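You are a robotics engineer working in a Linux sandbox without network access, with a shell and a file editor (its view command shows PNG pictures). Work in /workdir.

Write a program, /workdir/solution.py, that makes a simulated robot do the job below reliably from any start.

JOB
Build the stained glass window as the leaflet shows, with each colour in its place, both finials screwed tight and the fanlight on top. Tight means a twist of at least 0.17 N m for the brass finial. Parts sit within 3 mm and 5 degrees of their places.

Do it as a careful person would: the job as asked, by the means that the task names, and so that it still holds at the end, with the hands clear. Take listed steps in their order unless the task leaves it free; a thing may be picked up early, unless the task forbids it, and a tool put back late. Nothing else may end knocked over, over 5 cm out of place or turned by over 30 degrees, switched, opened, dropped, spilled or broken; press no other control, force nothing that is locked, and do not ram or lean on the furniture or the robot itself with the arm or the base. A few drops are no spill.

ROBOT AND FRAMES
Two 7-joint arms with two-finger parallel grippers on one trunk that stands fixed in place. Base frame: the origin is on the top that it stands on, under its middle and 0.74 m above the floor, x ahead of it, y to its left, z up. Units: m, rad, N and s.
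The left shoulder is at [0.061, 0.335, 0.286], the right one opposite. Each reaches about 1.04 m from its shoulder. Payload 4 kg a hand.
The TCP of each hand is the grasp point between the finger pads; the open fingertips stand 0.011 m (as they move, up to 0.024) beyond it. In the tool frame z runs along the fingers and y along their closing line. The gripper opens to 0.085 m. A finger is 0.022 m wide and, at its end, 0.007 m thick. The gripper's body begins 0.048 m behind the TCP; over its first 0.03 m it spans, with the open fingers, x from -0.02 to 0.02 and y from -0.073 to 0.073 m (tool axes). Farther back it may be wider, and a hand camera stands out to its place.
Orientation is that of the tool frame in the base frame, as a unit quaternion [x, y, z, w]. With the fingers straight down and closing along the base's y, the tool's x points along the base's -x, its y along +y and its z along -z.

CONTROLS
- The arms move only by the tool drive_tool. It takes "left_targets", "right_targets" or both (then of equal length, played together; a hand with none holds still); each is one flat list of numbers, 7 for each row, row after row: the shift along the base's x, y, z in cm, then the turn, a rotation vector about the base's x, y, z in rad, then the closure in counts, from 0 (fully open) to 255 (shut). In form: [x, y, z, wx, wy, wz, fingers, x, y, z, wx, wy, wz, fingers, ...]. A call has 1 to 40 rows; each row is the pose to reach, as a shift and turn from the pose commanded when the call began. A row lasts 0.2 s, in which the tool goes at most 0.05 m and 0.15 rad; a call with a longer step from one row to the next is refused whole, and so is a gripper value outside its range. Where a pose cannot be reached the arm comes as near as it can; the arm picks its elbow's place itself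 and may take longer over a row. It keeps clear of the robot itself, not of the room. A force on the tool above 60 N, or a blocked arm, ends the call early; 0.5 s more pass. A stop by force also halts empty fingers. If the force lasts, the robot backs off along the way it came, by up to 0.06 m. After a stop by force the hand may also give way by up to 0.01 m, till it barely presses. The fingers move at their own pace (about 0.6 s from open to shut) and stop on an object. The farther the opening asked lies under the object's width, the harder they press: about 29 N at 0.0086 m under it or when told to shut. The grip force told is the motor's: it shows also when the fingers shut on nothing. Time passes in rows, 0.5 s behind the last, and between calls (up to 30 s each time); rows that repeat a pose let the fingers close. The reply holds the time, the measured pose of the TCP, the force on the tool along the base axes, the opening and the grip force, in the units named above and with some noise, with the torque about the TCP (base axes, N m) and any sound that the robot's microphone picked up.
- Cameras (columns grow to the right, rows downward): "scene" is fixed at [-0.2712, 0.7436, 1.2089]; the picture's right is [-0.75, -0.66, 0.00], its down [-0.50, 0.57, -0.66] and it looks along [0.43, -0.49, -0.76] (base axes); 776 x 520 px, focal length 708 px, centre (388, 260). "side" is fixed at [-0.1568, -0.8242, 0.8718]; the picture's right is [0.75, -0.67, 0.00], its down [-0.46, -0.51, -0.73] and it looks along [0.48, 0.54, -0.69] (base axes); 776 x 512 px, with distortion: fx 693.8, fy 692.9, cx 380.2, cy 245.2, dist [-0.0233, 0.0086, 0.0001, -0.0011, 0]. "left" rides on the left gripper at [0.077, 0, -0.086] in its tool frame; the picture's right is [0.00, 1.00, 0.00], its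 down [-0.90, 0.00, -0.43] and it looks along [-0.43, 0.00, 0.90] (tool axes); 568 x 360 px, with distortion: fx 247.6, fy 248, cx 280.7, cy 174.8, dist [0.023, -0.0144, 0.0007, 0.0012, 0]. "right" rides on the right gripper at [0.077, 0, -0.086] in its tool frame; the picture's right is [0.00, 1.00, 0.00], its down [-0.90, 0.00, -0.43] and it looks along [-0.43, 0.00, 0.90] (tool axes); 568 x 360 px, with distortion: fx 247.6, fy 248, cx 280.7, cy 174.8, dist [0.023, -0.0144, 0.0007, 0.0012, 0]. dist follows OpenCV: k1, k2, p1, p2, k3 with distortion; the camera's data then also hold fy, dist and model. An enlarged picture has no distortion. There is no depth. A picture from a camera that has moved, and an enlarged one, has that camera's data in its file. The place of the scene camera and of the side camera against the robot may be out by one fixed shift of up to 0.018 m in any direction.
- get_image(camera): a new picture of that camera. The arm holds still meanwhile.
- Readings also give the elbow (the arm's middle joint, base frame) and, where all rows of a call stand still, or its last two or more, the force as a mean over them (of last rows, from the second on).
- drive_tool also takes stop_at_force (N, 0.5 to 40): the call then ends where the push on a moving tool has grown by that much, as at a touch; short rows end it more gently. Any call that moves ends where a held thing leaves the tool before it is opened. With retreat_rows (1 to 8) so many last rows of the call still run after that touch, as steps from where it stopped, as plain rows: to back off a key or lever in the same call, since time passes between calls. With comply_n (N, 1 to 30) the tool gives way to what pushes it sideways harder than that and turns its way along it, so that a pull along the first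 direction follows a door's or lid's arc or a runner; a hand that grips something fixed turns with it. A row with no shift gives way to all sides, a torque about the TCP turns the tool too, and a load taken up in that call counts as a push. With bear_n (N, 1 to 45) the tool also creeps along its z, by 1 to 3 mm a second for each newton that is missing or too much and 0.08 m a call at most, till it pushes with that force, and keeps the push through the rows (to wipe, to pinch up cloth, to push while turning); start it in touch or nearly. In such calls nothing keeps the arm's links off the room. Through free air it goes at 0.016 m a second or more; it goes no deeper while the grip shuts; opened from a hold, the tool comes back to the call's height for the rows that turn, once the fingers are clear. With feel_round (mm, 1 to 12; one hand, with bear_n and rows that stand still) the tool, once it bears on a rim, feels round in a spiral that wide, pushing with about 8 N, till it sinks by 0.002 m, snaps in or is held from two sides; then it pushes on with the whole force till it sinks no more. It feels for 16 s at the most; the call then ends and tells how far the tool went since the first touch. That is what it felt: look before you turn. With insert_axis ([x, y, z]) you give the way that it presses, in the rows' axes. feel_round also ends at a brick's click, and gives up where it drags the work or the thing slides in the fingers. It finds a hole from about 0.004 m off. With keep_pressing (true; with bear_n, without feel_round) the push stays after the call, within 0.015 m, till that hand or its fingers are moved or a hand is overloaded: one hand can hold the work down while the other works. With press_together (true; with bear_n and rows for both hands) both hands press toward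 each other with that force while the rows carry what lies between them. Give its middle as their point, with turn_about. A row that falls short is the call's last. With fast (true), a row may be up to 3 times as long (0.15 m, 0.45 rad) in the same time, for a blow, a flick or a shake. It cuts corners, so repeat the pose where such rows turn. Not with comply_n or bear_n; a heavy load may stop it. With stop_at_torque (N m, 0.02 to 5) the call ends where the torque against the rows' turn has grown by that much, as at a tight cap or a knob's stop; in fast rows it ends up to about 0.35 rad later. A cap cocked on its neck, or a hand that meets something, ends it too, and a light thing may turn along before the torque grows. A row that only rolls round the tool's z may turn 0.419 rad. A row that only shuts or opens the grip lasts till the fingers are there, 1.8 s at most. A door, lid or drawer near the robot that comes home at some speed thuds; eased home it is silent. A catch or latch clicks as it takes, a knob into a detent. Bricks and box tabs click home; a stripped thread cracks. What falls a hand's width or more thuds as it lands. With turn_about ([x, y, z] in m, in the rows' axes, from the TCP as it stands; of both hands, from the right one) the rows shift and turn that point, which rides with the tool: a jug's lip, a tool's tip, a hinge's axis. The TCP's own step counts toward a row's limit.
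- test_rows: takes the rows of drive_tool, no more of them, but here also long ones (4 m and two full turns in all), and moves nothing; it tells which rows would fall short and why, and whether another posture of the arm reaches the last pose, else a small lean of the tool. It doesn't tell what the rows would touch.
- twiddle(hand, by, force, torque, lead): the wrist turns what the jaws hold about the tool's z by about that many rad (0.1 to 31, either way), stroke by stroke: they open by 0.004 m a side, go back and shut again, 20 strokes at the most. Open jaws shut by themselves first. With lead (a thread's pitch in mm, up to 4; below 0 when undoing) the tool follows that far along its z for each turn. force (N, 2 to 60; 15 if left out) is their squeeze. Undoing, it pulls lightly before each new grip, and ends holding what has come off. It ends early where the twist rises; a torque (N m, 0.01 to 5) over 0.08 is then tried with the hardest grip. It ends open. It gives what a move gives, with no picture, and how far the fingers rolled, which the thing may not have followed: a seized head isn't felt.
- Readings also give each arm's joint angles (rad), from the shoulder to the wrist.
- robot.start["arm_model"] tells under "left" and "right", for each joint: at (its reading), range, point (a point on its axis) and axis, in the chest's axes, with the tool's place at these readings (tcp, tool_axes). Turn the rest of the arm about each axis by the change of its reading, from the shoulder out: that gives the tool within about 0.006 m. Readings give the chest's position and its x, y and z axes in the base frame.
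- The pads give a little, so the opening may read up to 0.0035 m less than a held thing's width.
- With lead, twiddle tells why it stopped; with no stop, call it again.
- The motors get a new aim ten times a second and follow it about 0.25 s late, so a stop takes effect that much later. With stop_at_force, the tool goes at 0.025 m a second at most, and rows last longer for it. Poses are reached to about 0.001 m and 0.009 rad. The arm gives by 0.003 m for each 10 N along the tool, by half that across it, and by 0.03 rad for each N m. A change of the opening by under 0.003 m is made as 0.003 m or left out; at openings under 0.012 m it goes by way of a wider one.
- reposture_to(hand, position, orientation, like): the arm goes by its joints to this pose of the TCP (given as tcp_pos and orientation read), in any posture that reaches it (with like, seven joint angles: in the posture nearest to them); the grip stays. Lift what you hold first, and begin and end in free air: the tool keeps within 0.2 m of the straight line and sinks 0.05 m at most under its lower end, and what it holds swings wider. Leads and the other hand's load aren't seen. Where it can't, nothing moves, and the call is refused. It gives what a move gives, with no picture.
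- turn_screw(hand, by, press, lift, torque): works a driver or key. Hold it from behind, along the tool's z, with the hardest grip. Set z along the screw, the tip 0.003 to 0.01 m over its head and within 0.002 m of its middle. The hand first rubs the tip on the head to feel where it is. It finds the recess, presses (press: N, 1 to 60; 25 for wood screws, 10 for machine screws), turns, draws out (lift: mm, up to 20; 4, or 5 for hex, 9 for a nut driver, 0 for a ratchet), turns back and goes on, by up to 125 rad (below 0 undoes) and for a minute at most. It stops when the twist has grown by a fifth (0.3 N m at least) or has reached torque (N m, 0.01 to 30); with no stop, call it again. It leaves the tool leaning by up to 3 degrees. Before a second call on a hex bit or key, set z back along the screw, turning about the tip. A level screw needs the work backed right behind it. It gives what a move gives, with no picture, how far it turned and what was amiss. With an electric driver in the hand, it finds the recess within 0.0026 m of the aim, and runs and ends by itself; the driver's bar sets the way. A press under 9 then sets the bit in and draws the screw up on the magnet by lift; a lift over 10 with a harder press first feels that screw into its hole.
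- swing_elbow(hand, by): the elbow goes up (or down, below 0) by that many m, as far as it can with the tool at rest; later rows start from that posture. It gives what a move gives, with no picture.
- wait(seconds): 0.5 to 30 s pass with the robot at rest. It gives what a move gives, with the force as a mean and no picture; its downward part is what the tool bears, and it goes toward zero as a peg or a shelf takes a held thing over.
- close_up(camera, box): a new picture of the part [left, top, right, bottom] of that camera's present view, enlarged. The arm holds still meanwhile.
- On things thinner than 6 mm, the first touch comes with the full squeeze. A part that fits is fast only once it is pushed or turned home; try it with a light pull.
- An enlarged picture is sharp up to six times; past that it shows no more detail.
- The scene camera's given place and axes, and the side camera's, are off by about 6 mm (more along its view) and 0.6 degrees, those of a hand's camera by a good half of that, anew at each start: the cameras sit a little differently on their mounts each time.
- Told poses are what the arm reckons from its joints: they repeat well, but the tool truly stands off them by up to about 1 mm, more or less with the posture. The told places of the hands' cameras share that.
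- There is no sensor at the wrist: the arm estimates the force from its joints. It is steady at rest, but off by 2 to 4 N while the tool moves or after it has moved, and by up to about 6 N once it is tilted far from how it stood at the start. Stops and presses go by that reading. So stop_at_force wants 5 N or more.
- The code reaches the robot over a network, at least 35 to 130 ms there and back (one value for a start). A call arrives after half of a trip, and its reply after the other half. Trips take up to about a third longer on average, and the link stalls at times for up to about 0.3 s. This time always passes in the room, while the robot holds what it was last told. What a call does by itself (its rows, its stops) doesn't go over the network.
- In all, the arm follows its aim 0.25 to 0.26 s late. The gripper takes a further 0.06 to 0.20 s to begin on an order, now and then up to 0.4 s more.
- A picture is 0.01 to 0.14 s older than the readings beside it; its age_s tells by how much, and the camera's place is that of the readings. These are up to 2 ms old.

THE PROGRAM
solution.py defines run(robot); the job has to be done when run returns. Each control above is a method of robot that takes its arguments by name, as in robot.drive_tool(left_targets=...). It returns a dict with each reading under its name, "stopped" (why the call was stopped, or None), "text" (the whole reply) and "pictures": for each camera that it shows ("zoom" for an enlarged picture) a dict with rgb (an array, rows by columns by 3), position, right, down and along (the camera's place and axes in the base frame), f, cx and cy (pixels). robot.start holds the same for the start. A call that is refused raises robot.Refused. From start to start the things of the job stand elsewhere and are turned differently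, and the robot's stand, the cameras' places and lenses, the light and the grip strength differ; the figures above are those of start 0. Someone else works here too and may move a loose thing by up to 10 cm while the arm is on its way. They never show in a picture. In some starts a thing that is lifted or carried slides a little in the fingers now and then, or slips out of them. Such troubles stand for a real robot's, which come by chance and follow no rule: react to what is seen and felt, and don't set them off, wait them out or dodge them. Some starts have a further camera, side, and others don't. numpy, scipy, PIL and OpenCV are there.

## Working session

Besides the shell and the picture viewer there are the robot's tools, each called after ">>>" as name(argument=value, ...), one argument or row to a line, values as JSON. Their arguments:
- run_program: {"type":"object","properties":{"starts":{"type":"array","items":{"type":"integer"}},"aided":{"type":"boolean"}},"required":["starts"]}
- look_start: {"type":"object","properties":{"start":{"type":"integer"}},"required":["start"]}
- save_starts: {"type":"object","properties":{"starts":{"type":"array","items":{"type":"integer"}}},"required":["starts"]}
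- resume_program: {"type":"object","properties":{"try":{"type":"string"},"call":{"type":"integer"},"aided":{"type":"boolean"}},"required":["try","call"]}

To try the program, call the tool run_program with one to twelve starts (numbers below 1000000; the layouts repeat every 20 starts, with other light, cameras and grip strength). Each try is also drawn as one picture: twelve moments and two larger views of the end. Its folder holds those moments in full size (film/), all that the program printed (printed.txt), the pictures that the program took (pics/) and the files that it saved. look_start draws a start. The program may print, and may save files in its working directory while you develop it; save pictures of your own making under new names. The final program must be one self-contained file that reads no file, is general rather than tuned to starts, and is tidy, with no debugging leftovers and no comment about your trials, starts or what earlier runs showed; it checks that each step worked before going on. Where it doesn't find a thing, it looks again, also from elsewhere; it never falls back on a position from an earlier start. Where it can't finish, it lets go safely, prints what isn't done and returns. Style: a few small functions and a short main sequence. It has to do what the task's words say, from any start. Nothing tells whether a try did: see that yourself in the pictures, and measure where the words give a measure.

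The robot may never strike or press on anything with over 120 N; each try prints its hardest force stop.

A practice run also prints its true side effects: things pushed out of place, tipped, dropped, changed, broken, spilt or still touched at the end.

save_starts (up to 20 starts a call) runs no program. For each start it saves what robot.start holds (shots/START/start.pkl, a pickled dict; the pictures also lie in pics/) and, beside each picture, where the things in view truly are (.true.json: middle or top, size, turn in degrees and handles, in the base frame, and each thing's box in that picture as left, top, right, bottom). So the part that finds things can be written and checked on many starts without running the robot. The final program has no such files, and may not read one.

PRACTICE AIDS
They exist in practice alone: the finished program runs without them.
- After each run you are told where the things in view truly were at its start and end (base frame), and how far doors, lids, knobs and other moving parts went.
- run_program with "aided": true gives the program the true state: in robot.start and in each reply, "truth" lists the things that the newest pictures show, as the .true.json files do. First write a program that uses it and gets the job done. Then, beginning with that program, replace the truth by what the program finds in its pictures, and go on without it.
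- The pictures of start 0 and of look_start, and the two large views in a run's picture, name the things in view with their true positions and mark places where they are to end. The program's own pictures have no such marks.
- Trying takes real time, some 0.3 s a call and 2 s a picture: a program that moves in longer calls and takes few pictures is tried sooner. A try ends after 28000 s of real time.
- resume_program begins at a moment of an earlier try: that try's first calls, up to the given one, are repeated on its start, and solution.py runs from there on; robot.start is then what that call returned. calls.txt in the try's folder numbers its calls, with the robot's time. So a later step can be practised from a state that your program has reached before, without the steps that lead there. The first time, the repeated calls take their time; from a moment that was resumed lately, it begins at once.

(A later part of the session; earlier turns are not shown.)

View /workdir/tmp/a.png

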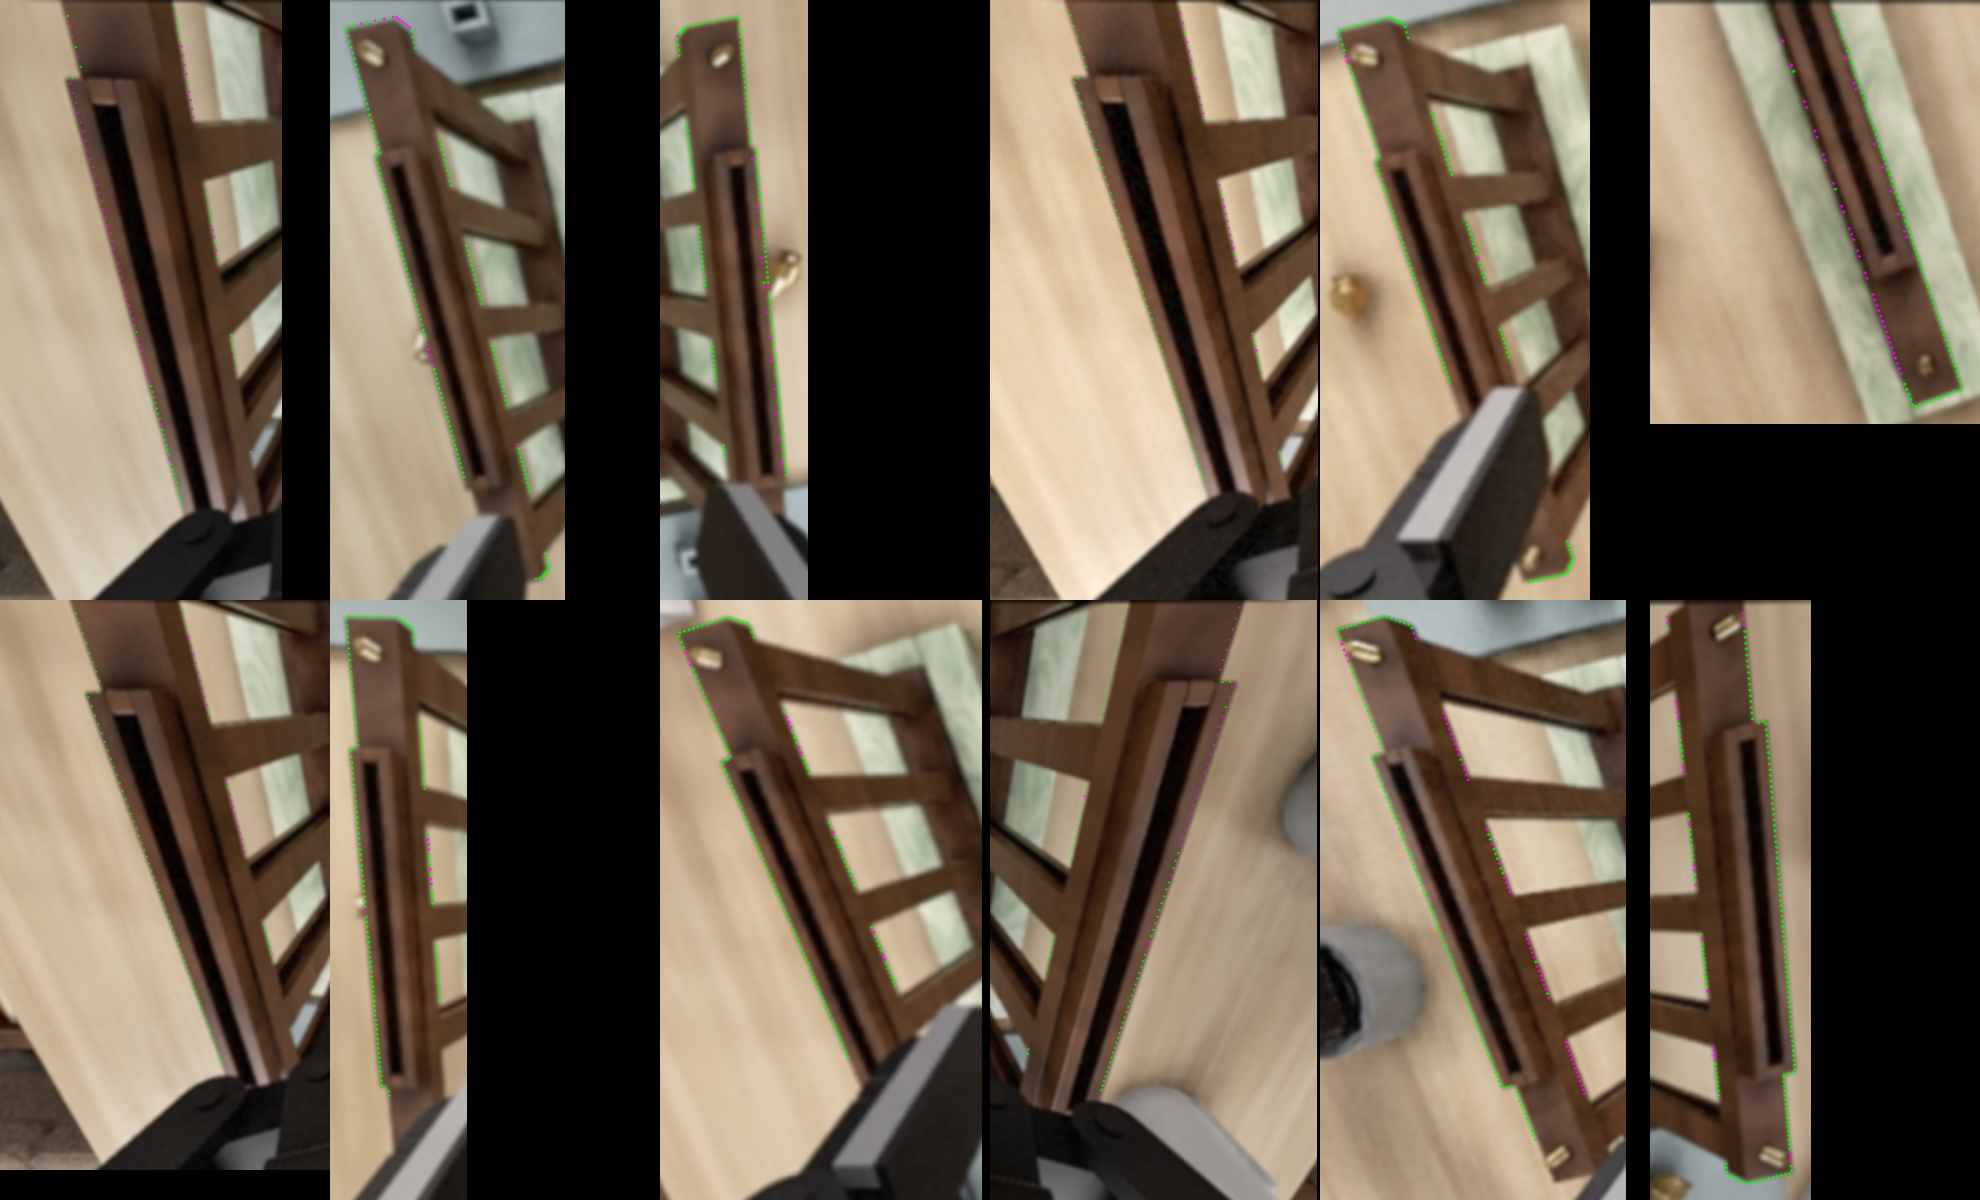

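```bash
cd /workdir && ls && wc -l src/*.py exp/*.py && cat src/1_geometry.py
```

```text
__pycache__
ba.py
dev.py
exp
geo.py
m1.py
m2.py
mk
mont.py
old
pics
pr
py
runs
see.py
shots
solution.py
src
start0
tmp
vlog.py
  118 src/1_geometry.py
  183 src/2_vision.py
  227 src/3_search.py
  123 src/4_arm.py
  118 src/5_bench.py
  116 src/6_plan.py
  209 src/7_act.py
   84 exp/base.py
   23 exp/e1.py
   27 exp/e2.py
   28 exp/e3.py
   40 exp/e4.py
   22 exp/e5.py
   24 exp/e6.py
   28 exp/e7.py
   52 exp/e8.py
    1 exp/full.py
   94 exp/hooks.py
   19 exp/s1.py
   38 exp/s2.py
    7 exp/surv.py
    9 exp/top.py
 1590 total
"""Builds the stained glass window of the leaflet.

Lengths are in mm, poses are 4 x 4 matrices in the base frame. A part's own axes are those it has in
the window: x across the window, y along it, z up, with the origin under its middle.
"""
import functools
import itertools
from collections import namedtuple

import cv2
import numpy as np
from numpy.linalg import inv, norm
from scipy.spatial import ConvexHull
from scipy.spatial.transform import Rotation


# ---------------------------------------------------------------- poses and shapes

def pose_of(position, rotation):
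    pose = np.eye(4)
    pose[:3, :3], pose[:3, 3] = rotation.as_matrix(), position
    return pose


def shift(x=0.0, y=0.0, z=0.0):
    return pose_of((x, y, z), Rotation.identity())


def turn(x=0.0, y=0.0, z=0.0):
    return pose_of((0, 0, 0), Rotation.from_rotvec((x, y, z), degrees=True))


def motion(six):
    """The pose for a shift in mm followed by a rotation vector in degrees."""
    return shift(*six[:3]) @ turn(*six[3:])


def carry(pose, points):
    return np.asarray(points, float) @ pose[:3, :3].T + pose[:3, 3]


def gap(start, end):
    """The shift (mm) and the turn (rad) from one pose to another, in base axes."""
    return end[:3, 3] - start[:3, 3], Rotation.from_matrix(end[:3, :3] @ start[:3, :3].T).as_rotvec()


def between(start, end, step, twist):
    """Poses on the straight way from start to end, at most step mm and twist rad apart."""
    way, spin = gap(start, end)
    count = int(max(norm(way) / step, norm(spin) / twist)) + 1
    first = Rotation.from_matrix(start[:3, :3])
    return [pose_of(start[:3, 3] + way * k, Rotation.from_rotvec(spin * k) * first)
            for k in np.arange(1, count + 1) / count]


def turned(pose, rotation):
    """A pose turned on the spot by a rotation in base axes."""
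    return pose_of(pose[:3, 3], rotation * Rotation.from_matrix(pose[:3, :3]))


def angle(a, b):
    return np.degrees(np.arccos(np.clip(np.dot(a, b) / norm(a) / norm(b), -1, 1)))


def box(xs, ys, zs):
    """Corners of a box; a single number stands for plus and minus that much."""
    return np.array(list(itertools.product(*[(-s, s) if np.isscalar(s) else s for s in (xs, ys, zs)])), float)


def lathe(*rings, y=0.0, sides=12):
    """Corners of an upright round solid, from (radius, height) pairs."""
    turns = np.arange(sides) * 2 * np.pi / sides
    return np.array([(r * np.cos(a), y + r * np.sin(a), z) for r, z in rings for a in turns])


class Shape:
    """A union of convex solids, with points sampled along their edges."""

    def __init__(self, *solids, spacing=2.5):
        self.solids, self.corners, self.planes, samples = solids, np.vstack(solids), [], []
        self.middle = (self.corners.min(0) + self.corners.max(0)) / 2
        self.radius = norm(self.corners - self.middle, axis=1).max()
        for solid in solids:
            hull = ConvexHull(solid)
            normals = hull.equations[:, :3]
            self.planes.append(np.unique(hull.equations.round(4), axis=0))
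            for i, j in ((i, j) for i, near in enumerate(hull.neighbors) for j in near if i < j):
                if normals[i] @ normals[j] < 0.9999:
                    a, b = solid[np.intersect1d(hull.simplices[i], hull.simplices[j])]
                    count = int(norm(b - a) / spacing) + 2
                    samples += [(a + (b - a) * (k + 0.5) / count, (b - a) / norm(b - a), normals[i], normals[j])
                                for k in range(count)]
        self.edges, self.tangents, self.left_faces, self.right_faces = np.array(samples).transpose(1, 0, 2)

    def distance(self, points):
        """About how far points lie outside the shape (below 0: inside)."""
        return np.min([(points @ planes[:, :3].T + planes[:, 3]).max(1) for planes in self.planes], axis=0)


PITCH = 60.5       # from bar to bar
POST_Y = 125.0     # from the frame's middle to a stud
SILL_TOP, POST_TOP, RAIL_TOP = 30.0, 180.0, 192.0
FOOT = 14.0        # the straight part under the fanlight's arc
ARC = [(x, 75 * np.cos(a), FOOT + 75 * np.sin(a)) for x in (-3.1, 3.1) for a in np.linspace(0, np.pi, 25)]
SHAPES = {
    "frame": Shape(np.vstack([box(19.5, 146, (23, 25.5)), box(9, 135, (14, SILL_TOP))]),
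                   *[box(9, (113 * s, 135 * s), (SILL_TOP, POST_TOP)) for s in (-1, 1)],
                   *[lathe((3, POST_TOP), (3, 204.5), y=POST_Y * s) for s in (-1, 1)]),
    "bar": Shape(np.vstack([box(6, 2, (0,)), box(8.8, 4.8, (6, 23))]), box(9, 8.8, (23, 173.8)),
                 lathe((2.5, 173.8), (2.5, 181), (0.6, 186.5), sides=8)),
    "pane": Shape(box(3.1, 24.8, (0.3, 49.7))),
    "rail": Shape(box(12, 140, (0, 12.2)), box(9.5, 81.5, (12.2, 21.7))),
    "finial": Shape(lathe((9, 0), (9, 3), (6, 7)), lathe((6, 7), (12.3, 12.5), (12.3, 23.5), (0.8, 39.3))),
    "fanlight": Shape(np.vstack([box(3.1, 75, (0,)), ARC])),
    "slab": Shape(box(50, 165, (0, 24)), spacing=8),
    "leaflet": Shape(np.vstack([box((0, 170), 212, (0,)), box((150, 155), 212, (265,))]), spacing=8),
    "drawings": Shape(*[carry(turn(y=30), box(4, *spans)) for spans in (((68, 138), (28, 75)), ((-180, -19), (38, 59)))]),
}
```

```bash
cd /workdir && cat src/2_vision.py src/3_search.py
```

```text
# ---------------------------------------------------------------- pictures

class Part:
    """A thing with a pose, told from whatever bears it: the table (None), the frame or a hand."""

    def __init__(self, kind, local, bearer=None, colour=None, shape=None):
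        self.kind, self.local, self.bearer, self.colour = kind, local, bearer, colour
        self.shape = shape or SHAPES[kind]

    def __str__(self):
        return f"{self.colour} {self.kind}" if self.colour else self.kind

    @property
    def pose(self):
        return self.local if self.bearer is None else self.bearer.pose @ self.local

    @property
    def middle(self):
        return carry(self.pose, self.shape.middle)

    @property
    def bottom(self):
        return carry(self.pose, self.shape.corners)[:, 2].min()

    def put(self, pose, bearer):
        self.bearer, self.local = bearer, pose if bearer is None else inv(bearer.pose) @ pose

    def solids(self):
        return [carry(self.pose, solid) for solid in self.shape.solids]


def separation(one, other):
    """About how far two things are apart, up to 40 mm."""
    if norm(one.middle - other.middle) > one.shape.radius + other.shape.radius + 40:
        return 40.0
    least = 40.0
    for a, b in ((one, other), (other, one)):
        points = carry(inv(b.pose) @ a.pose, a.shape.edges)
        points = points[((points > b.shape.corners.min(0) - 40) & (points < b.shape.corners.max(0) + 40)).all(1)]
        least = b.shape.distance(points).min(initial=least)
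    return least


class View:
    """A picture from a hand's camera, free of distortion, with the fingers masked out."""

    def __init__(self, picture, arm):
        self.arm = arm
        axes = np.array([picture[key] for key in ("right", "down", "along")]).T
        self.told = pose_of(1000 * np.array(picture["position"]), Rotation.from_matrix(axes))
        self.lens = np.array([[picture["f"], 0, picture["cx"] - 0.5],
                              [0, picture.get("fy", picture["f"]), picture["cy"] - 0.5], [0, 0, 1]])
        rgb = cv2.undistort(np.float32(picture["rgb"]), self.lens, np.array(picture.get("dist", [0.0] * 5)))
        rgb = cv2.GaussianBlur(rgb, (0, 0), 0.7)
        self.rgb = np.uint8(rgb + 0.5)
        # Shade leaves this tint as it is. It is the same for table and trays, higher for wood and lower for brass.
        self.tint = np.log(rgb + 4) @ np.float32([1, -2, 1])
        self.masked = self.draw([carry(arm.pose, solid) for solid in fingers(arm.width, 3)])
        self.masked[:3], self.masked[-3:], self.masked[:, :3], self.masked[:, -3:] = 1, 1, 1, 1

    @property
    def pose(self):
        return self.told @ self.arm.camera_error

    def project(self, points):
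        """The pixels and depths of points."""
        inside = carry(inv(self.pose), points)
        depth = np.maximum(inside[:, 2], 3.0)
        return inside[:, :2] / depth[:, None] * self.lens.diagonal()[:2] + self.lens[:2, 2], depth

    def draw(self, solids):
        """A mask of the pixels that convex solids cover."""
        mask = np.zeros(self.tint.shape, np.uint8)
        for solid in solids:
            pixels, depth = self.project(solid)
            if depth.max() > 20:
                outline = cv2.convexHull(np.clip(pixels, -8000, 8000).astype(np.float32))
                cv2.fillConvexPoly(mask, np.round(outline * 4).astype(np.int32), 1, shift=2)
        return mask

    def shows(self, points):
        return sample(self.masked, self.project(points)[0]) == 0

    def hidden(self, part, others):
        """A mask of where the fingers or other parts keep a part's outline from showing."""
        return self.masked | self.draw([solid for other in others if other is not part for solid in other.solids()])


def sample(image, pixels):
    """An image's values at pixels; beyond its border the border's own."""
    index = np.clip(np.rint(pixels), 0, np.array(image.shape[1::-1]) - 1).astype(int)
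    return image[index[..., 1], index[..., 0]]


def outline(view, part, covered):
    """Where the part should stand out against a bright ground: points, their pixels and outward normals."""
    shape, pose = part.shape, part.pose
    rays = shape.edges - carry(inv(pose), view.pose[:3, 3])
    rim = (rays * shape.left_faces).sum(1) * (rays * shape.right_faces).sum(1) < 0
    if part.bearer is None and part.kind in ("bar", "pane", "fanlight") and pose[2, 2] > 0.9:
        rim &= shape.edges[:, 2] > 14      # the foot is hidden in its holder
    points = carry(pose, shape.edges[rim])
    pixels, depth = view.project(points)
    along = view.project(carry(pose, (shape.edges + shape.tangents)[rim]))[0] - pixels
    outward = view.project(carry(pose, (shape.edges + shape.left_faces + shape.right_faces)[rim]))[0] - pixels
    normals = along[:, ::-1] * (1, -1) / (norm(along, axis=1, keepdims=True) + 1e-9)
    normals *= np.sign((normals * outward).sum(1, keepdims=True))
    scale = view.lens[0, 0] / depth
    probes = pixels[:, None] + normals[:, None] * np.stack([2 + 0 * scale, 3 + 1.5 * scale], 1)[..., None]
    clear = ~sample(covered, probes).any(1) & (sample(view.masked, pixels) == 0)
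    return points[clear], pixels[clear], normals[clear], scale[clear]


def edge_offsets(view, pixels, normals, reach, brass):
    """How far along its normal, within reach pixels, each pixel meets the end of wood or of brass."""
    steps = np.arange(-np.ceil(reach.max()) - 2.5, np.ceil(reach.max()) + 2.6, 0.5)
    lines = (pixels[:, None] + normals[:, None] * steps[:, None]).astype(np.float32)
    rgb, tint = (np.float32(cv2.remap(image, lines, None, cv2.INTER_LINEAR, borderMode=cv2.BORDER_REPLICATE))
                 for image in (view.rgb, view.tint))
    change = norm(rgb[:, 5:-1] - rgb[:, 1:-5], axis=2)
    inner, outer = rgb[:, 2:-6], rgb[:, 6:-2]
    contrast = change[:, 1:-1] / (norm(inner + outer, axis=2) + 35)
    fading = (tint[:, :-8] - tint[:, 8:]) * (-1 if brass else 1)
    likely = np.clip(fading / P1 + P2 * (outer[..., 2] > inner[..., 2]), 0, 1)
    peaks = (change[:, 1:-1] >= change[:, :-2]) & (change[:, 1:-1] > change[:, 2:])
    merit = peaks * contrast * likely * np.maximum(1 - (steps[4:-4] / (reach[:, None] + 0.5)) ** 2, 0)
    rows, best = np.arange(len(pixels)), merit.argmax(1)
    before, peak, after = (change[rows, best + k] for k in range(3))
    offsets = steps[best + 4] + 0.25 * (after - before) / np.maximum(2 * peak - before - after, 1e-6)
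    return np.where(merit.max(1) > P3, offsets, np.nan)
P1,P2,P3=0.2,0.2,0.03


def misfits(view, part, hidden, reach):
    """The outline's misfit in mm, with its points and the directions in space that it is measured in."""
    points, pixels, normals, scale = outline(view, part, hidden | view.draw(part.solids()))
    if not len(points):
        return np.zeros(0), points, points, scale
    offsets = edge_offsets(view, pixels, normals, np.maximum(reach * scale, 2), part.kind == "finial")
    inside = carry(inv(view.pose), points)
    directions = np.c_[normals, -(normals * inside[:, :2]).sum(1) / inside[:, 2]] @ view.pose[:3, :3].T
    return offsets / scale, points, directions, scale


def leverage(pose, points, directions):
    """How a small motion about a pose's axes moves points in their directions."""
    turning = np.cross(points - pose[:3, 3], directions) * np.radians(1)
    return np.c_[directions @ pose[:3, :3], turning @ pose[:3, :3]]


def fit(part, views, others, slack, pivot=None, reach=6.0, arm=None):
    """Moves the part until its outline lies on the views' edges; returns the share that does.

    slack is how far it may be off, in mm and degrees, about its pivot. With an arm, the error of that
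    arm's camera is fitted as well.
    """
    about = shift(*(part.shape.middle if pivot is None else pivot))
    stiffness = 1 / np.r_[slack, np.array([3, 3, 3, 0.4, 0.4, 0.4]) * (1 if arm else 1e-6)] ** 2
    moved, masks = np.zeros(12), [view.hidden(part, others) for view in views]
    for width in reach * np.array([1, 1, 0.7, 0.5, 0.35, 0.25, 0.2]):
        matrix, wanted = np.diag(stiffness), -stiffness * moved
        for view, hidden in zip(views, masks):
            offsets, points, directions, scale = misfits(view, part, hidden, width)
            rows = np.c_[leverage(part.pose @ about, points, directions), -leverage(view.pose, points, directions)]
            noise = 0.3 + 0.7 / scale
            weights = np.nan_to_num(1 / (1 + (offsets / np.maximum(width / 2, 0.5 / scale)) ** 2) ** 2 / noise ** 2)
            matrix += rows.T @ (rows * weights[:, None])
            wanted += rows.T @ (weights * np.nan_to_num(offsets))
        change = np.linalg.solve(matrix, wanted)
        moved += change
        part.local = part.local @ about @ motion(change[:6]) @ inv(about)
        if arm:
            arm.camera_error = arm.camera_error @ motion(change[6:])
    return agreement(part, views, masks)


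def agreement(part, views, masks):
    """The share of the part's outline that lies on an edge in the views."""
    found = [misfits(view, part, hidden, 1.5) for view, hidden in zip(views, masks)]
    close = np.concatenate([np.abs(offsets) < 0.5 + 0.7 / scale for offsets, _, _, scale in found])
    return close.sum() / (len(close) + 5)


# ---------------------------------------------------------------- finding parts

CELL, GRID_LOW, GRID_SIZE = 4.0, np.array([70.0, -640.0, -2.0]), np.array([150, 300, 58])
LYING = {"bar": [turn(x=90), turn(y=90)], "pane": [turn(y=90)], "fanlight": [turn(y=90)],
         "rail": [turn(y=90)], "finial": [turn(x=90)]}
# Hues are the logarithms of red over green and of green over blue, less those of the table top.
HUES = {"red": (0.95, -0.1), "yellow": (0.15, 0.45), "green": (-0.45, 0.3), "blue": (0.05, -0.9),
        "wood": (0.35, 0.0), "holder": (-0.27, -0.28), "shade": (0.03, 0.04)}


def colours(view):
    """Per pixel, against the table top: by how much it is darker, and its hue."""
    spots = np.mgrid[150:560:15, -540:440:15, 0:1].reshape(3, -1).T
    spots = view.project(spots[view.shows(spots)])[0]
    logs = np.log(view.rgb + np.float32(4))
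    hues = logs[..., :2] - logs[..., 1:]
    return np.percentile(sample(logs[..., 2], spots), 60) - logs[..., 2], hues - np.percentile(sample(hues, spots), 80, axis=0)


def tones(view):
    """Per pixel: whether it is as dark as a part, whether it is brass, and how much it counts."""
    darkness, hues = colours(view)
    dark = np.clip((darkness - 0.5) / 0.25, 0, 1)
    shadow = dark * ((norm(hues - HUES["holder"], axis=2) < 0.25) | (norm(hues - HUES["shade"], axis=2) < 0.11))
    dark = cv2.dilate(dark - shadow, np.ones((3, 3)))
    brass = np.clip(np.minimum(hues[..., 1] - 0.1, hues[..., 1] - hues[..., 0]) / 0.14, 0, 1)
    return np.uint8(np.dstack([dark, brass, np.maximum(1 - 0.6 * shadow, dark)]) * 255) * (1 - view.masked[..., None])


def level_of(view, image, level):
    """An image of a view, laid on one level of the grid."""
    cells = shift(*GRID_LOW) @ [[0, CELL, 0], [CELL, 0, 0], [0, 0, CELL * level], [0, 0, 1]]
    return np.float32(cv2.warpPerspective(image, view.lens @ inv(view.pose)[:3] @ cells, tuple(GRID_SIZE[1::-1]),
                                          flags=cv2.INTER_LINEAR | cv2.WARP_INVERSE_MAP))


def filling(votes):
    """From summed tones, how surely cells are filled by something dark, and by brass."""
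    dark, brass, counted = np.moveaxis(votes, -1, 0) / 255
    return np.exp(0.5 * (dark - counted)) * np.clip(dark / 3, 0, 1) ** 2, (brass / np.maximum(counted, 3)) ** 2


class Space:
    """Cells over the table, each with how well several views agree that a part fills it."""

    def __init__(self, views):
        self.views, self.random = views, np.random.default_rng(0)
        images = [tones(view) for view in views]
        ground = sum(level_of(view, image, 0.5) for view, image in zip(views, images))
        bright = ground[..., 0] < 0.4 * ground[..., 2]
        xs, ys = (np.flatnonzero(bright.mean(1 - k) > 0.3)[[0, -1]] * CELL + GRID_LOW[k] for k in (0, 1))
        self.table = box(xs, ys, (0,))
        images = [image * view.draw([self.table])[..., None] for view, image in zip(views, images)]
        levels = (sum(level_of(view, image, level) for view, image in zip(views, images)) for level in range(GRID_SIZE[2]))
        self.cells = np.argwhere(np.dstack([np.maximum(*filling(votes)) > 0.1 for votes in levels])[1:-1, 1:-1, 1:-1]) + 1
        self.points = self.cells * CELL + GRID_LOW
        self.pixels = [np.int16(np.rint(view.project(self.points)[0].clip(-9, 9999))) for view in views]
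        self.votes = np.array([sample(image, pixels) for image, pixels in zip(images, self.pixels)])

    def explain(self, part):
        """Takes back the votes of the pixels that a known part accounts for."""
        for view, votes, pixels in zip(self.views, self.votes, self.pixels):
            votes[sample(cv2.dilate(view.draw(part.solids()), np.ones((5, 5))), pixels) > 0] = 0

    def candidates(self, kind, count):
        """Parts of a kind at the different places where they fill the cells best."""
        field = np.zeros(GRID_SIZE, np.float32)
        field[tuple(self.cells.T)] = filling(self.votes.sum(0, dtype=np.float32))[kind == "finial"]
        for _ in range(count):
            if (field > 0.3).any():
                part = Part(kind, self.search(kind, field))
                field[tuple(self.cells[part.shape.distance(carry(inv(part.pose), self.points)) < 4].T)] = 0
                yield part

    def search(self, kind, field):
        """The pose in which a part that lies low enough to rest on something fills a field best."""
        shape, random, loose, count = SHAPES[kind], self.random, kind in LYING, 8000
        points = random.uniform(shape.corners.min(0) - 10, shape.corners.max(0) + 10, (count, 3))
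        distance = shape.distance(points)
        body, shell = points[distance < -1][:80] - shape.middle, points[(distance > 5) & (distance < 10)][:80] - shape.middle
        rests = Rotation.from_matrix([pose[:3, :3] for pose in [np.eye(4)] + LYING.get(kind, [])])
        turns = Rotation.from_rotvec(random.normal(0, 0.6, (count, 3)) * (random.random((count, 1)) < 0.3 * loose)) \
            * Rotation.from_euler("z", random.uniform(0, 2 * np.pi, count)) * rests[random.integers(len(rests), size=count)]
        middles = random.choice(np.argwhere(field > 0.3), count) * CELL + GRID_LOW - turns.apply(random.choice(body, count))
        for spread in (12, 9, 6, 4, 3, 2, 1.5, 1, 0):
            if not loose:
                middles[:, 2] = shape.middle[2]
            spots = np.float32(np.r_[body, shell] / CELL) @ np.float32(turns.inv().as_matrix())
            spots += (middles - GRID_LOW)[:, None] / CELL + 0.5
            index = np.int16(spots).clip(0, np.int16(GRID_SIZE - 1))
            filled = field[index[..., 0], index[..., 1], index[..., 2]]
            scores = filled[:, :len(body)].mean(1) - 0.8 * filled[:, len(body):].mean(1)
            scores -= np.clip((index[:, :len(body), 2].min(1) * CELL - 42) / 100, 0, 0.3)
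            best = np.repeat(np.argsort(-scores)[:15 + int(12 * spread)], 12)
            noise = random.normal(0, spread / 2, (len(best), 6)) * (np.arange(len(best)) % 12 > 0)[:, None]
            middles = middles[best] + noise[:, :3]
            turns = Rotation.from_rotvec(noise[:, 3:] * (loose, loose, 1) / shape.radius) * turns[best]
        self.score = scores.max()
        return pose_of(middles[0], turns[0]) @ shift(*-shape.middle)


def about_middle(part, turns):
    return [part.pose @ shift(*part.shape.middle) @ change @ shift(*-part.shape.middle) for change in turns]


def twins(part, step=90):
    """The poses in which a part is just as it is now; those of a round one in steps of so many degrees."""
    flips = (0, 90, 180, 270) if part.kind == "pane" else (0,)
    spins = range(0, 360, step if part.kind == "finial" else 180)
    return about_middle(part, [turn(x=flip) @ turn(z=spin) for flip in flips for spin in spins])


def straighten(part):
    """Of its twin poses, gives a part the most upright one that has its x axis level and ahead."""
    pose = max(twins(part, 5), key=lambda pose: pose[2, 2] - abs(pose[2, 0]) + 0.3 * pose[0, 0] * (pose[2, 2] > 0.7))
    if part.kind == "fanlight" and part.bearer is None and pose[2, 2] > 0.9:      # it stands on its straight edge
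        pose = pose @ shift(z=FOOT) @ turn(x=-np.degrees(np.arctan2(pose[2, 1], pose[2, 2]))) @ shift(z=-FOOT)
    part.put(pose, part.bearer)


def guesses(part):
    """Poses of a part that look much alike from afar."""
    if part.kind == "finial":
        lying = [turn(z=yaw) @ turn(x=90) for yaw in range(0, 360, 45)]
        return [shift(*part.middle) @ pose @ shift(*-part.shape.middle) for pose in [np.eye(4)] + lying]
    if part.kind == "rail":
        level = np.degrees(np.arctan2(part.pose[2, 0], part.pose[2, 2]))
        return about_middle(part, [turn(y=level + roll) for roll in (0, 30, -30, 90, -90)])
    if part.kind == "bar":
        poses = about_middle(part, [turn(x=end) @ turn(z=roll) for end in (0, 180) for roll in (0, 45, 90)])
        return [pose for pose in poses if pose[2, 2] > -0.7]
    return [part.pose]


def best_fit(part, poses, views, others, slack, **options):
    """Fits a part from each of several poses and keeps the best outcome; returns how well it agrees."""
    results = []
    for pose in poses:
        part.put(pose, part.bearer)
        results.append((fit(part, views, others, slack, **options), part.local))
    quality, part.local = max(results, key=lambda result: result[0])
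    return quality


def slides(part, views, others):
    """Poses that a part takes when shifted up, down or along itself; of the last only the likeliest."""
    length, masks = np.eye(3)[np.ptp(part.shape.corners, axis=0).argmax()], [view.hidden(part, others) for view in views]
    slid = [part.pose @ shift(*way * length) for way in np.arange(-0.6, 0.6, 3 / part.shape.radius) * part.shape.radius]
    slid.sort(key=lambda pose: -agreement(Part(part.kind, pose), views, masks))
    return [shift(z=z) @ part.pose for z in (0, 5, -5)] + slid[:3]


def grooves(pose, views, masks):
    """From -1 to 1, how well the views show dark lines where a bar in this pose has its grooves."""
    dark = []
    for (view, hidden), face in itertools.product(zip(views, masks), (pose, pose @ turn(z=180))):
        left, middle, right = (view.project(carry(face, [(x, 9, z) for z in range(40, 170, 4)]))[0] for x in (-6.3, 0, 6.3))
        shown = (sample(hidden, middle) == 0) & (norm(left - right, axis=1) > 6) & (carry(inv(face), view.pose[:3, 3])[1] > 9)
        red = view.rgb[..., 0]
        dark += list((sample(red, middle) < 0.88 * np.minimum(sample(red, left), sample(red, right)))[shown])
    return (2 * sum(dark) - len(dark)) / (len(dark) + 20)


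def identify(part, views, others):
    """Settles how a loose part lies, from a rough pose; returns how well that agrees with the views."""
    views = [view for view in views if view.shows([part.middle]).all()]
    slack, quality = (5, 5, 5, 10, 10, 0.01 if part.kind == "finial" else 10), 0.0
    for _ in range(3 * (len(views) > 1)):
        before = quality
        straighten(part)
        quality = best_fit(part, [shift(z=max(-Part(part.kind, pose).bottom, 0)) @ pose for pose in guesses(part)], views, others, slack)
        if quality > 0.3:
            quality = best_fit(part, slides(part, views, others), views, others, slack)
        if not max(0.3, before + 0.02) < quality < 0.75:
            break
    if part.kind == "bar":
        masks = [view.hidden(part, others) for view in views]
        part.put(max(about_middle(part, (turn(), turn(z=90))), key=lambda pose: grooves(pose, views, masks)), part.bearer)
    straighten(part)
    return quality + 0.15 * (part.kind == "finial")      # the gleam of brass blots out some of its outline


def rests(part, others):
    """Whether a part is low enough to lie on the table or in a holder, or else touches something."""
    return -6 < part.bottom < 35 or part.bottom > 0 and any(separation(part, other) < 3 for other in others)


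def overlap(part, other):
    return (other.shape.distance(carry(inv(other.pose) @ part.pose, part.shape.edges)) < 1).mean() > 0.15


def find_parts(views, known, kinds):
    """Finds loose parts of the listed kinds, the clearest first."""
    space, found = Space(views), []
    for part in known:
        space.explain(part)
    for needed in (0.7, 0.6, 0.55, 0.5):
        for kind in ("bar", "rail", "fanlight", "pane", "finial"):
            missing = kinds.count(kind) - sum(part.kind == kind for part in found)
            rated = [(identify(part, views, known + found), part) for part in space.candidates(kind, missing and missing + 2)]
            for quality, part in sorted(rated, key=lambda entry: -entry[0]):
                if missing and quality > needed and rests(part, known) and not any(overlap(part, other) for other in known + found):
                    missing -= 1
                    found.append(part)
                    space.explain(part)
                    part.note = (needed, round(float(quality), 2))
    for part in found:
        part.quality = identify(part, views, known + found)
    return found


def glass_colour(pane, views, others):
    """The colour of a pane, from the views in which its face shows."""
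    face = carry(pane.pose, np.mgrid[0:1, -13:14:2, 18:40:2].reshape(3, -1).T)
    votes = np.zeros(len(HUES))
    for view in views:
        eye = view.pose[:3, 3]
        facing = abs(np.cos(np.radians(angle(pane.middle - eye, pane.pose[:3, 0]))))
        if facing > 0.25 and view.shows(face).any():
            nearer = [part for part in others if part.kind in LYING and norm(part.middle - eye) < norm(pane.middle - eye) - 10]
            pixels = view.project(face)[0]
            hues = sample(colours(view)[1], pixels)[sample(view.hidden(pane, nearer), pixels) == 0]
            votes += facing * np.bincount(norm(hues[:, None] - list(HUES.values()), axis=2).argmin(1), minlength=len(HUES))
    pane.total = votes
    return list(HUES)[votes[:4].argmax()] if votes[:4].max() > 5 else None
```

```bash
cd /workdir && cat src/4_arm.py src/5_bench.py
```

```text
# ---------------------------------------------------------------- arms

class Mishap(Exception):
    """Something isn't as expected, and the table has to be looked over anew."""


def hand_pose(position, yaw, pitch=0.0):
    """Fingers down, then leaned away from the camera by pitch; at yaw 0 the camera is on the robot's side."""
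    return shift(*position) @ turn(z=yaw) @ turn(y=180 - pitch)


def fingertip(width):
    """How far the fingertips stand beyond the TCP at an opening."""
    return 24 - 13 * (width / 85) ** 2


def fingers(width, margin=0.0):
    """The moving solids of a gripper in its tool frame."""
    inner, tip, solids = width / 2, fingertip(width), []
    for side in (-1, 1):
        def cut(z, x, near, far):
            return box(x + margin, (side * (near - margin / 3), side * (far + margin)), (z,))
        solids += [np.vstack([cut(tip + margin / 3, 11, inner, inner + 7), cut(tip - 40, 11, inner, inner + 15)]),
                   np.vstack([cut(tip - 40, 11, inner, inner + 15), cut(tip - 54, 19.5, inner, inner + 22),
                              cut(-60, 19.5, inner / 3, 55 + inner / 3), cut(-78, 19.5, 0, 65 + inner / 5)])]
    return solids


@functools.cache
def hand_shape(width):
    """A gripper at an opening, with its camera and the wrist behind it."""
    camera = np.vstack([carry(shift(77, 0, -86) @ turn(y=-25.5), box(22, 22, (-26, 3))), box((30, 40), 15, (-135, -120))])
    return Shape(*fingers(width), box(20, 36, (-78, -48)), lathe((39, -78), (39, -140)),
                 lathe((48, -140), (60, -370)), camera, spacing=6)


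def hand_at(pose, width):
    return Part("hand", pose, shape=hand_shape(round(width)))


class Arm:
    def __init__(self, robot, name):
        self.robot, self.name, self.side = robot, name, 1 if name == "left" else -1
        self.shoulder = np.array([61.0, 335.0 * self.side, 286.0])
        self.rest = hand_pose((300, 620 * self.side, 430), 180)
        self.camera_error, self.closure, self.held = np.eye(4), 0, None
        self.read(robot.start)
        self.aim = self.pose

    def read(self, reply):
        position, orientation = (reply[f"{self.name}_{key}"] for key in ("tcp_pos", "orientation"))
        self.pose = pose_of(1000 * np.array(position), Rotation.from_quat(orientation))
        self.width = 1000 * reply[self.name + "_grip_width"]
        return reply

    def rows(self, poses):
        steps = [gap(self.aim, pose) for pose in poses]
        return {self.name + "_targets": [float(n) for way, spin in steps for n in (*way / 10, *spin, self.closure)]}

    def posture(self, pose):
        """For a pose: how far the wrist is from the shoulder, its bearing, and how far the hand is wound on."""
        wrist = carry(pose, (0, 0, -310)) - self.shoulder
        bearing = np.degrees(np.arctan2(wrist[1], wrist[0]))
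        return norm(wrist), bearing, (np.degrees(np.arctan2(-pose[0, 1], pose[1, 1])) - bearing) % 360

    def may_reach(self, pose):
        distance, _, winding = self.posture(pose)
        return 240 < distance < 740 and 5 < winding < 350

    def way(self, start, goal, height):
        """Up to a height, across and down, with the hand turning the way round that the wrist allows."""
        first, last = (shift(z=max(height - pose[2, 3], 0)) @ pose for pose in (start, goal))
        yaw = sum(self.posture(last)[1:]) - sum(self.posture(first)[1:])
        half = Rotation.from_euler("z", yaw / 2, degrees=True)
        way, spin = gap(turned(first, half), turned(last, half.inv()))
        middle = shift(*way / 2) @ turned(first, Rotation.from_rotvec(spin / 2) * half)
        return [first, *[middle] * int(abs(yaw) > 150), last, goal]

    def reaches(self, *path):
        poses = [pose for a, b in zip((self.aim, *path), path) for pose in between(a, b, 250, 1.0)]
        try:
            return "every row is in reach" in self.robot.test_rows(**self.rows(poses))["text"]
        except self.robot.Refused:
            return False

    def move(self, goal, **options):
        """Goes straight to a pose; tells whether something stopped it on the way."""
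        poses = between(self.aim, goal, 40, 0.13)
        reply = self.read(self.robot.drive_tool(**self.rows(poses), **options))
        short = bool(reply["stopped"] or "out of reach" in reply["text"])
        self.aim = self.pose if short else goal
        if self.held and self.width < 2:
            raise Mishap(f"the {self.held} slipped out of the fingers")
        return short

    def touch(self, goal, force=7):
        """Goes gently toward a pose; tells whether it met something."""
        return self.move(goal, stop_at_force=force)

    def follow(self, *path):
        for pose in path:
            way, spin = gap(self.aim, pose)
            if (norm(way) > 0.2 or norm(spin) > 0.002) and self.move(pose) and self.touch(pose, 10):
                raise Mishap(f"the {self.name} arm was held up on its way")

    def open(self, width):
        """Sets the opening; 0 grips."""
        self.closure = 255 if width <= 0 else round(np.interp(width, (0, 18, 25, 42, 49, 85), (250, 200, 180, 130, 110, 0)))
        self.read(self.robot.drive_tool(**self.rows([self.aim])))

    def park(self):
        """Rises and stands aside, with the elbow up."""
        if norm(gap(self.pose, self.rest)[0]) > 10:
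            self.move(shift(z=max(self.rest[2, 3] - self.aim[2, 3], 0)) @ self.aim)
            reply = self.read(self.robot.reposture_to(
                hand=self.name, position=(self.rest[:3, 3] / 1000).tolist(), like=[-0.87, 0.2, 0.0, 1.25, 0.0, 1.7, 0.8],
                orientation=Rotation.from_matrix(self.rest[:3, :3]).as_quat().tolist()))
            self.aim = self.pose if reply["stopped"] else self.rest

    def look(self):
        return View(self.robot.get_image(camera=self.name)["pictures"][self.name], self)


# ---------------------------------------------------------------- the table

PATTERN = (("red", "blue", "blue", "red"), ("yellow", "green", "green", "yellow"), ("blue", "red", "red", "blue"))
ROBOT = Shape(lathe((65, 0), (65, 700)), *[lathe((75, 0), (75, 360), y=y) + (60, 0, 0) for y in (-335, 335)], spacing=12)
HOLDERS = {"bar": Shape(box(14, 14, (0, 22)), spacing=8), "pane": Shape(box(8, 40, (0, 18)), spacing=8),
           "fanlight": Shape(box(8, 70, (0, 16)), spacing=8)}


def places(frame):
    """The parts of the finished window, in the leaflet's order."""
    spots = [("bar", PITCH * k, 6, None) for k in (-1, 0, 1)]
    spots += [("pane", PITCH * (k - 1.5), SILL_TOP + 50 * row, colour)
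              for row, panes in enumerate(PATTERN) for k, colour in enumerate(panes)]
    spots += [("rail", 0, POST_TOP, None), *[("finial", POST_Y * s, RAIL_TOP, None) for s in (-1, 1)],
              ("fanlight", 0, RAIL_TOP + 1, None)]
    return [Part(kind, shift(0, y, z), frame, colour) for kind, y, z, colour in spots]


class Bench:
    """What is known of the table: the frame, the parts built in, the loose ones and the things around."""

    def __init__(self, robot):
        self.arms = [Arm(robot, name) for name in ("left", "right")]
        self.frame, self.leaflet = Part("frame", np.eye(4)), None
        self.open_places, self.built, self.loose, self.tried = places(self.frame), [], [], []
        self.fixtures = [Part("robot", np.eye(4), shape=ROBOT), Part("slab", np.eye(4), self.frame)]

    def other(self, arm):
        return self.arms[arm is self.arms[0]]

    def in_sight(self, arm):
        """What may spoil an outline in an arm's pictures."""
        other = self.other(arm)
        return list(filter(None, [self.frame, self.leaflet, *self.built, *self.loose, other.held and hand_at(other.pose, other.width)]))

    def clear(self, arm, bodies, margin, apart_from=None):
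        """Whether the bodies all keep a margin from the table and the things on it."""
        things = [thing for thing in self.in_sight(arm) + self.fixtures if thing is not apart_from]
        return all(body.bottom > min(margin, 0.5) and all(separation(body, thing) > margin for thing in things) for body in bodies)

    def use(self, arm):
        """Gets the other arm out of the way, unless it holds something out."""
        if not self.other(arm).held:
            self.other(arm).park()

    def travel(self, arm, goal, needed=True):
        """Takes a hand, with what it holds, to a pose by the lowest way that is clear; tells whether there is one."""
        def keeps(poses, margin):
            bodies = (body for pose in poses for body in
                      [hand_at(pose, arm.width)] + ([Part(arm.held.kind, pose @ arm.held.local)] if arm.held else []))
            return self.clear(arm, bodies, margin, arm.held)

        margin = next((m for m in (20, 10, 4) if keeps((arm.aim, goal), m + 2)), -2)
        for height in [0, *np.arange(max(arm.aim[2, 3], goal[2, 3]), 470, 30)]:
            path = arm.way(arm.aim, goal, height)
            if keeps([pose for a, b in zip([arm.aim] + path, path) for pose in between(a, b, 25, 0.2)], margin) \
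                    and arm.reaches(*path):
                arm.follow(*path)
                return True
        if needed:
            raise Mishap(f"the {arm.name} arm has no clear way")
        return False


def sweep(arm, stray):
    """Pictures of an arm's half of the table, from places that stray from the usual ones by so many mm."""
    views, random = [], np.random.default_rng(stray)
    for k, y in enumerate(np.linspace(470 if arm.side > 0 else 570, 30, 9)):
        spot = np.array([(340, 220 if y < 230 else 150, 540)[k % 3], y * arm.side, 390]) + random.uniform(-1, 1, 3) * (stray, stray, 0)
        pose = hand_pose(spot, 180 - 90 * arm.side + random.uniform(-stray, stray) / 2, -15)
        if arm.reaches(pose):
            arm.follow(pose)
            views.append(arm.look())
    arm.park()
    return views


def calibrate(arm, frame, views):
    """Looks at the empty frame from all round, which tells how the hand's camera really sits."""
    arm.follow(hand_pose(frame.pose[:3, 3] + (0, 100 * arm.side, 390), 180 - 90 * arm.side))
    for yaw, x, y in ((90, 100, -50), (90, -80, -50), (180, 40, 0), (270, -80, 50), (270, 100, 50)):
        arm.follow(hand_pose(frame.pose[:3, 3] + (x, y * arm.side, 290), 180 + (yaw - 180) * arm.side))
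        views.append(arm.look())
    arm.park()
    own = [view for view in views if view.arm is arm]
    return [fit(frame, own, [], (5, 5, 0.1, 0.02, 0.02, 2), reach=reach, arm=arm) for reach in (9, 4)][-1]


def find_frame(bench, views):
    """Finds the frame and the leaflet anew."""
    space = Space(views)
    poses = [frame.pose @ turn(z=180 * (frame.pose[0, 0] < 0)) for _ in range(3) for frame in space.candidates("frame", 2)]
    if not poses or best_fit(bench.frame, poses, views, bench.built, (5, 5, 0.1, 0.02, 0.02, 2), reach=12) < 0.2 or \
            not bench.built and min(calibrate(arm, bench.frame, views) for arm in bench.arms) < 0.6:
        raise Mishap("the frame is not found")
    space.explain(bench.frame)
    for drawings in space.candidates("drawings", 1):
        bench.leaflet = Part("leaflet", drawings.pose)


def survey(bench, stray):
    """Looks the table over and brings up to date where the loose parts are."""
    views = [view for arm in bench.arms for view in sweep(arm, stray)]
    if not bench.leaflet or fit(bench.frame, views, bench.built, (3, 3, 0.1, 0.02, 0.02, 1)) < 0.5:
        find_frame(bench, views)
    known = [bench.frame, bench.leaflet, *bench.built]
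    kept = [part for part in bench.loose if part.bearer is None and identify(part, views, known + bench.loose) > 0.6]
    wanted = [place.kind for place in bench.open_places]
    for part in kept:
        wanted.remove(part.kind)
    bench.loose = kept + find_parts(views, known + kept, wanted)
    for part in bench.loose:
        if part.kind == "pane":
            part.colour = glass_colour(part, views, bench.loose)
        if part.kind in HOLDERS and part.pose[2, 2] > 0.98 and part.bottom > 2 and not bench.built and part not in kept:
            bench.fixtures.append(Part("holder", shift(z=-part.pose[2, 3]) @ part.pose, shape=HOLDERS[part.kind]))
```

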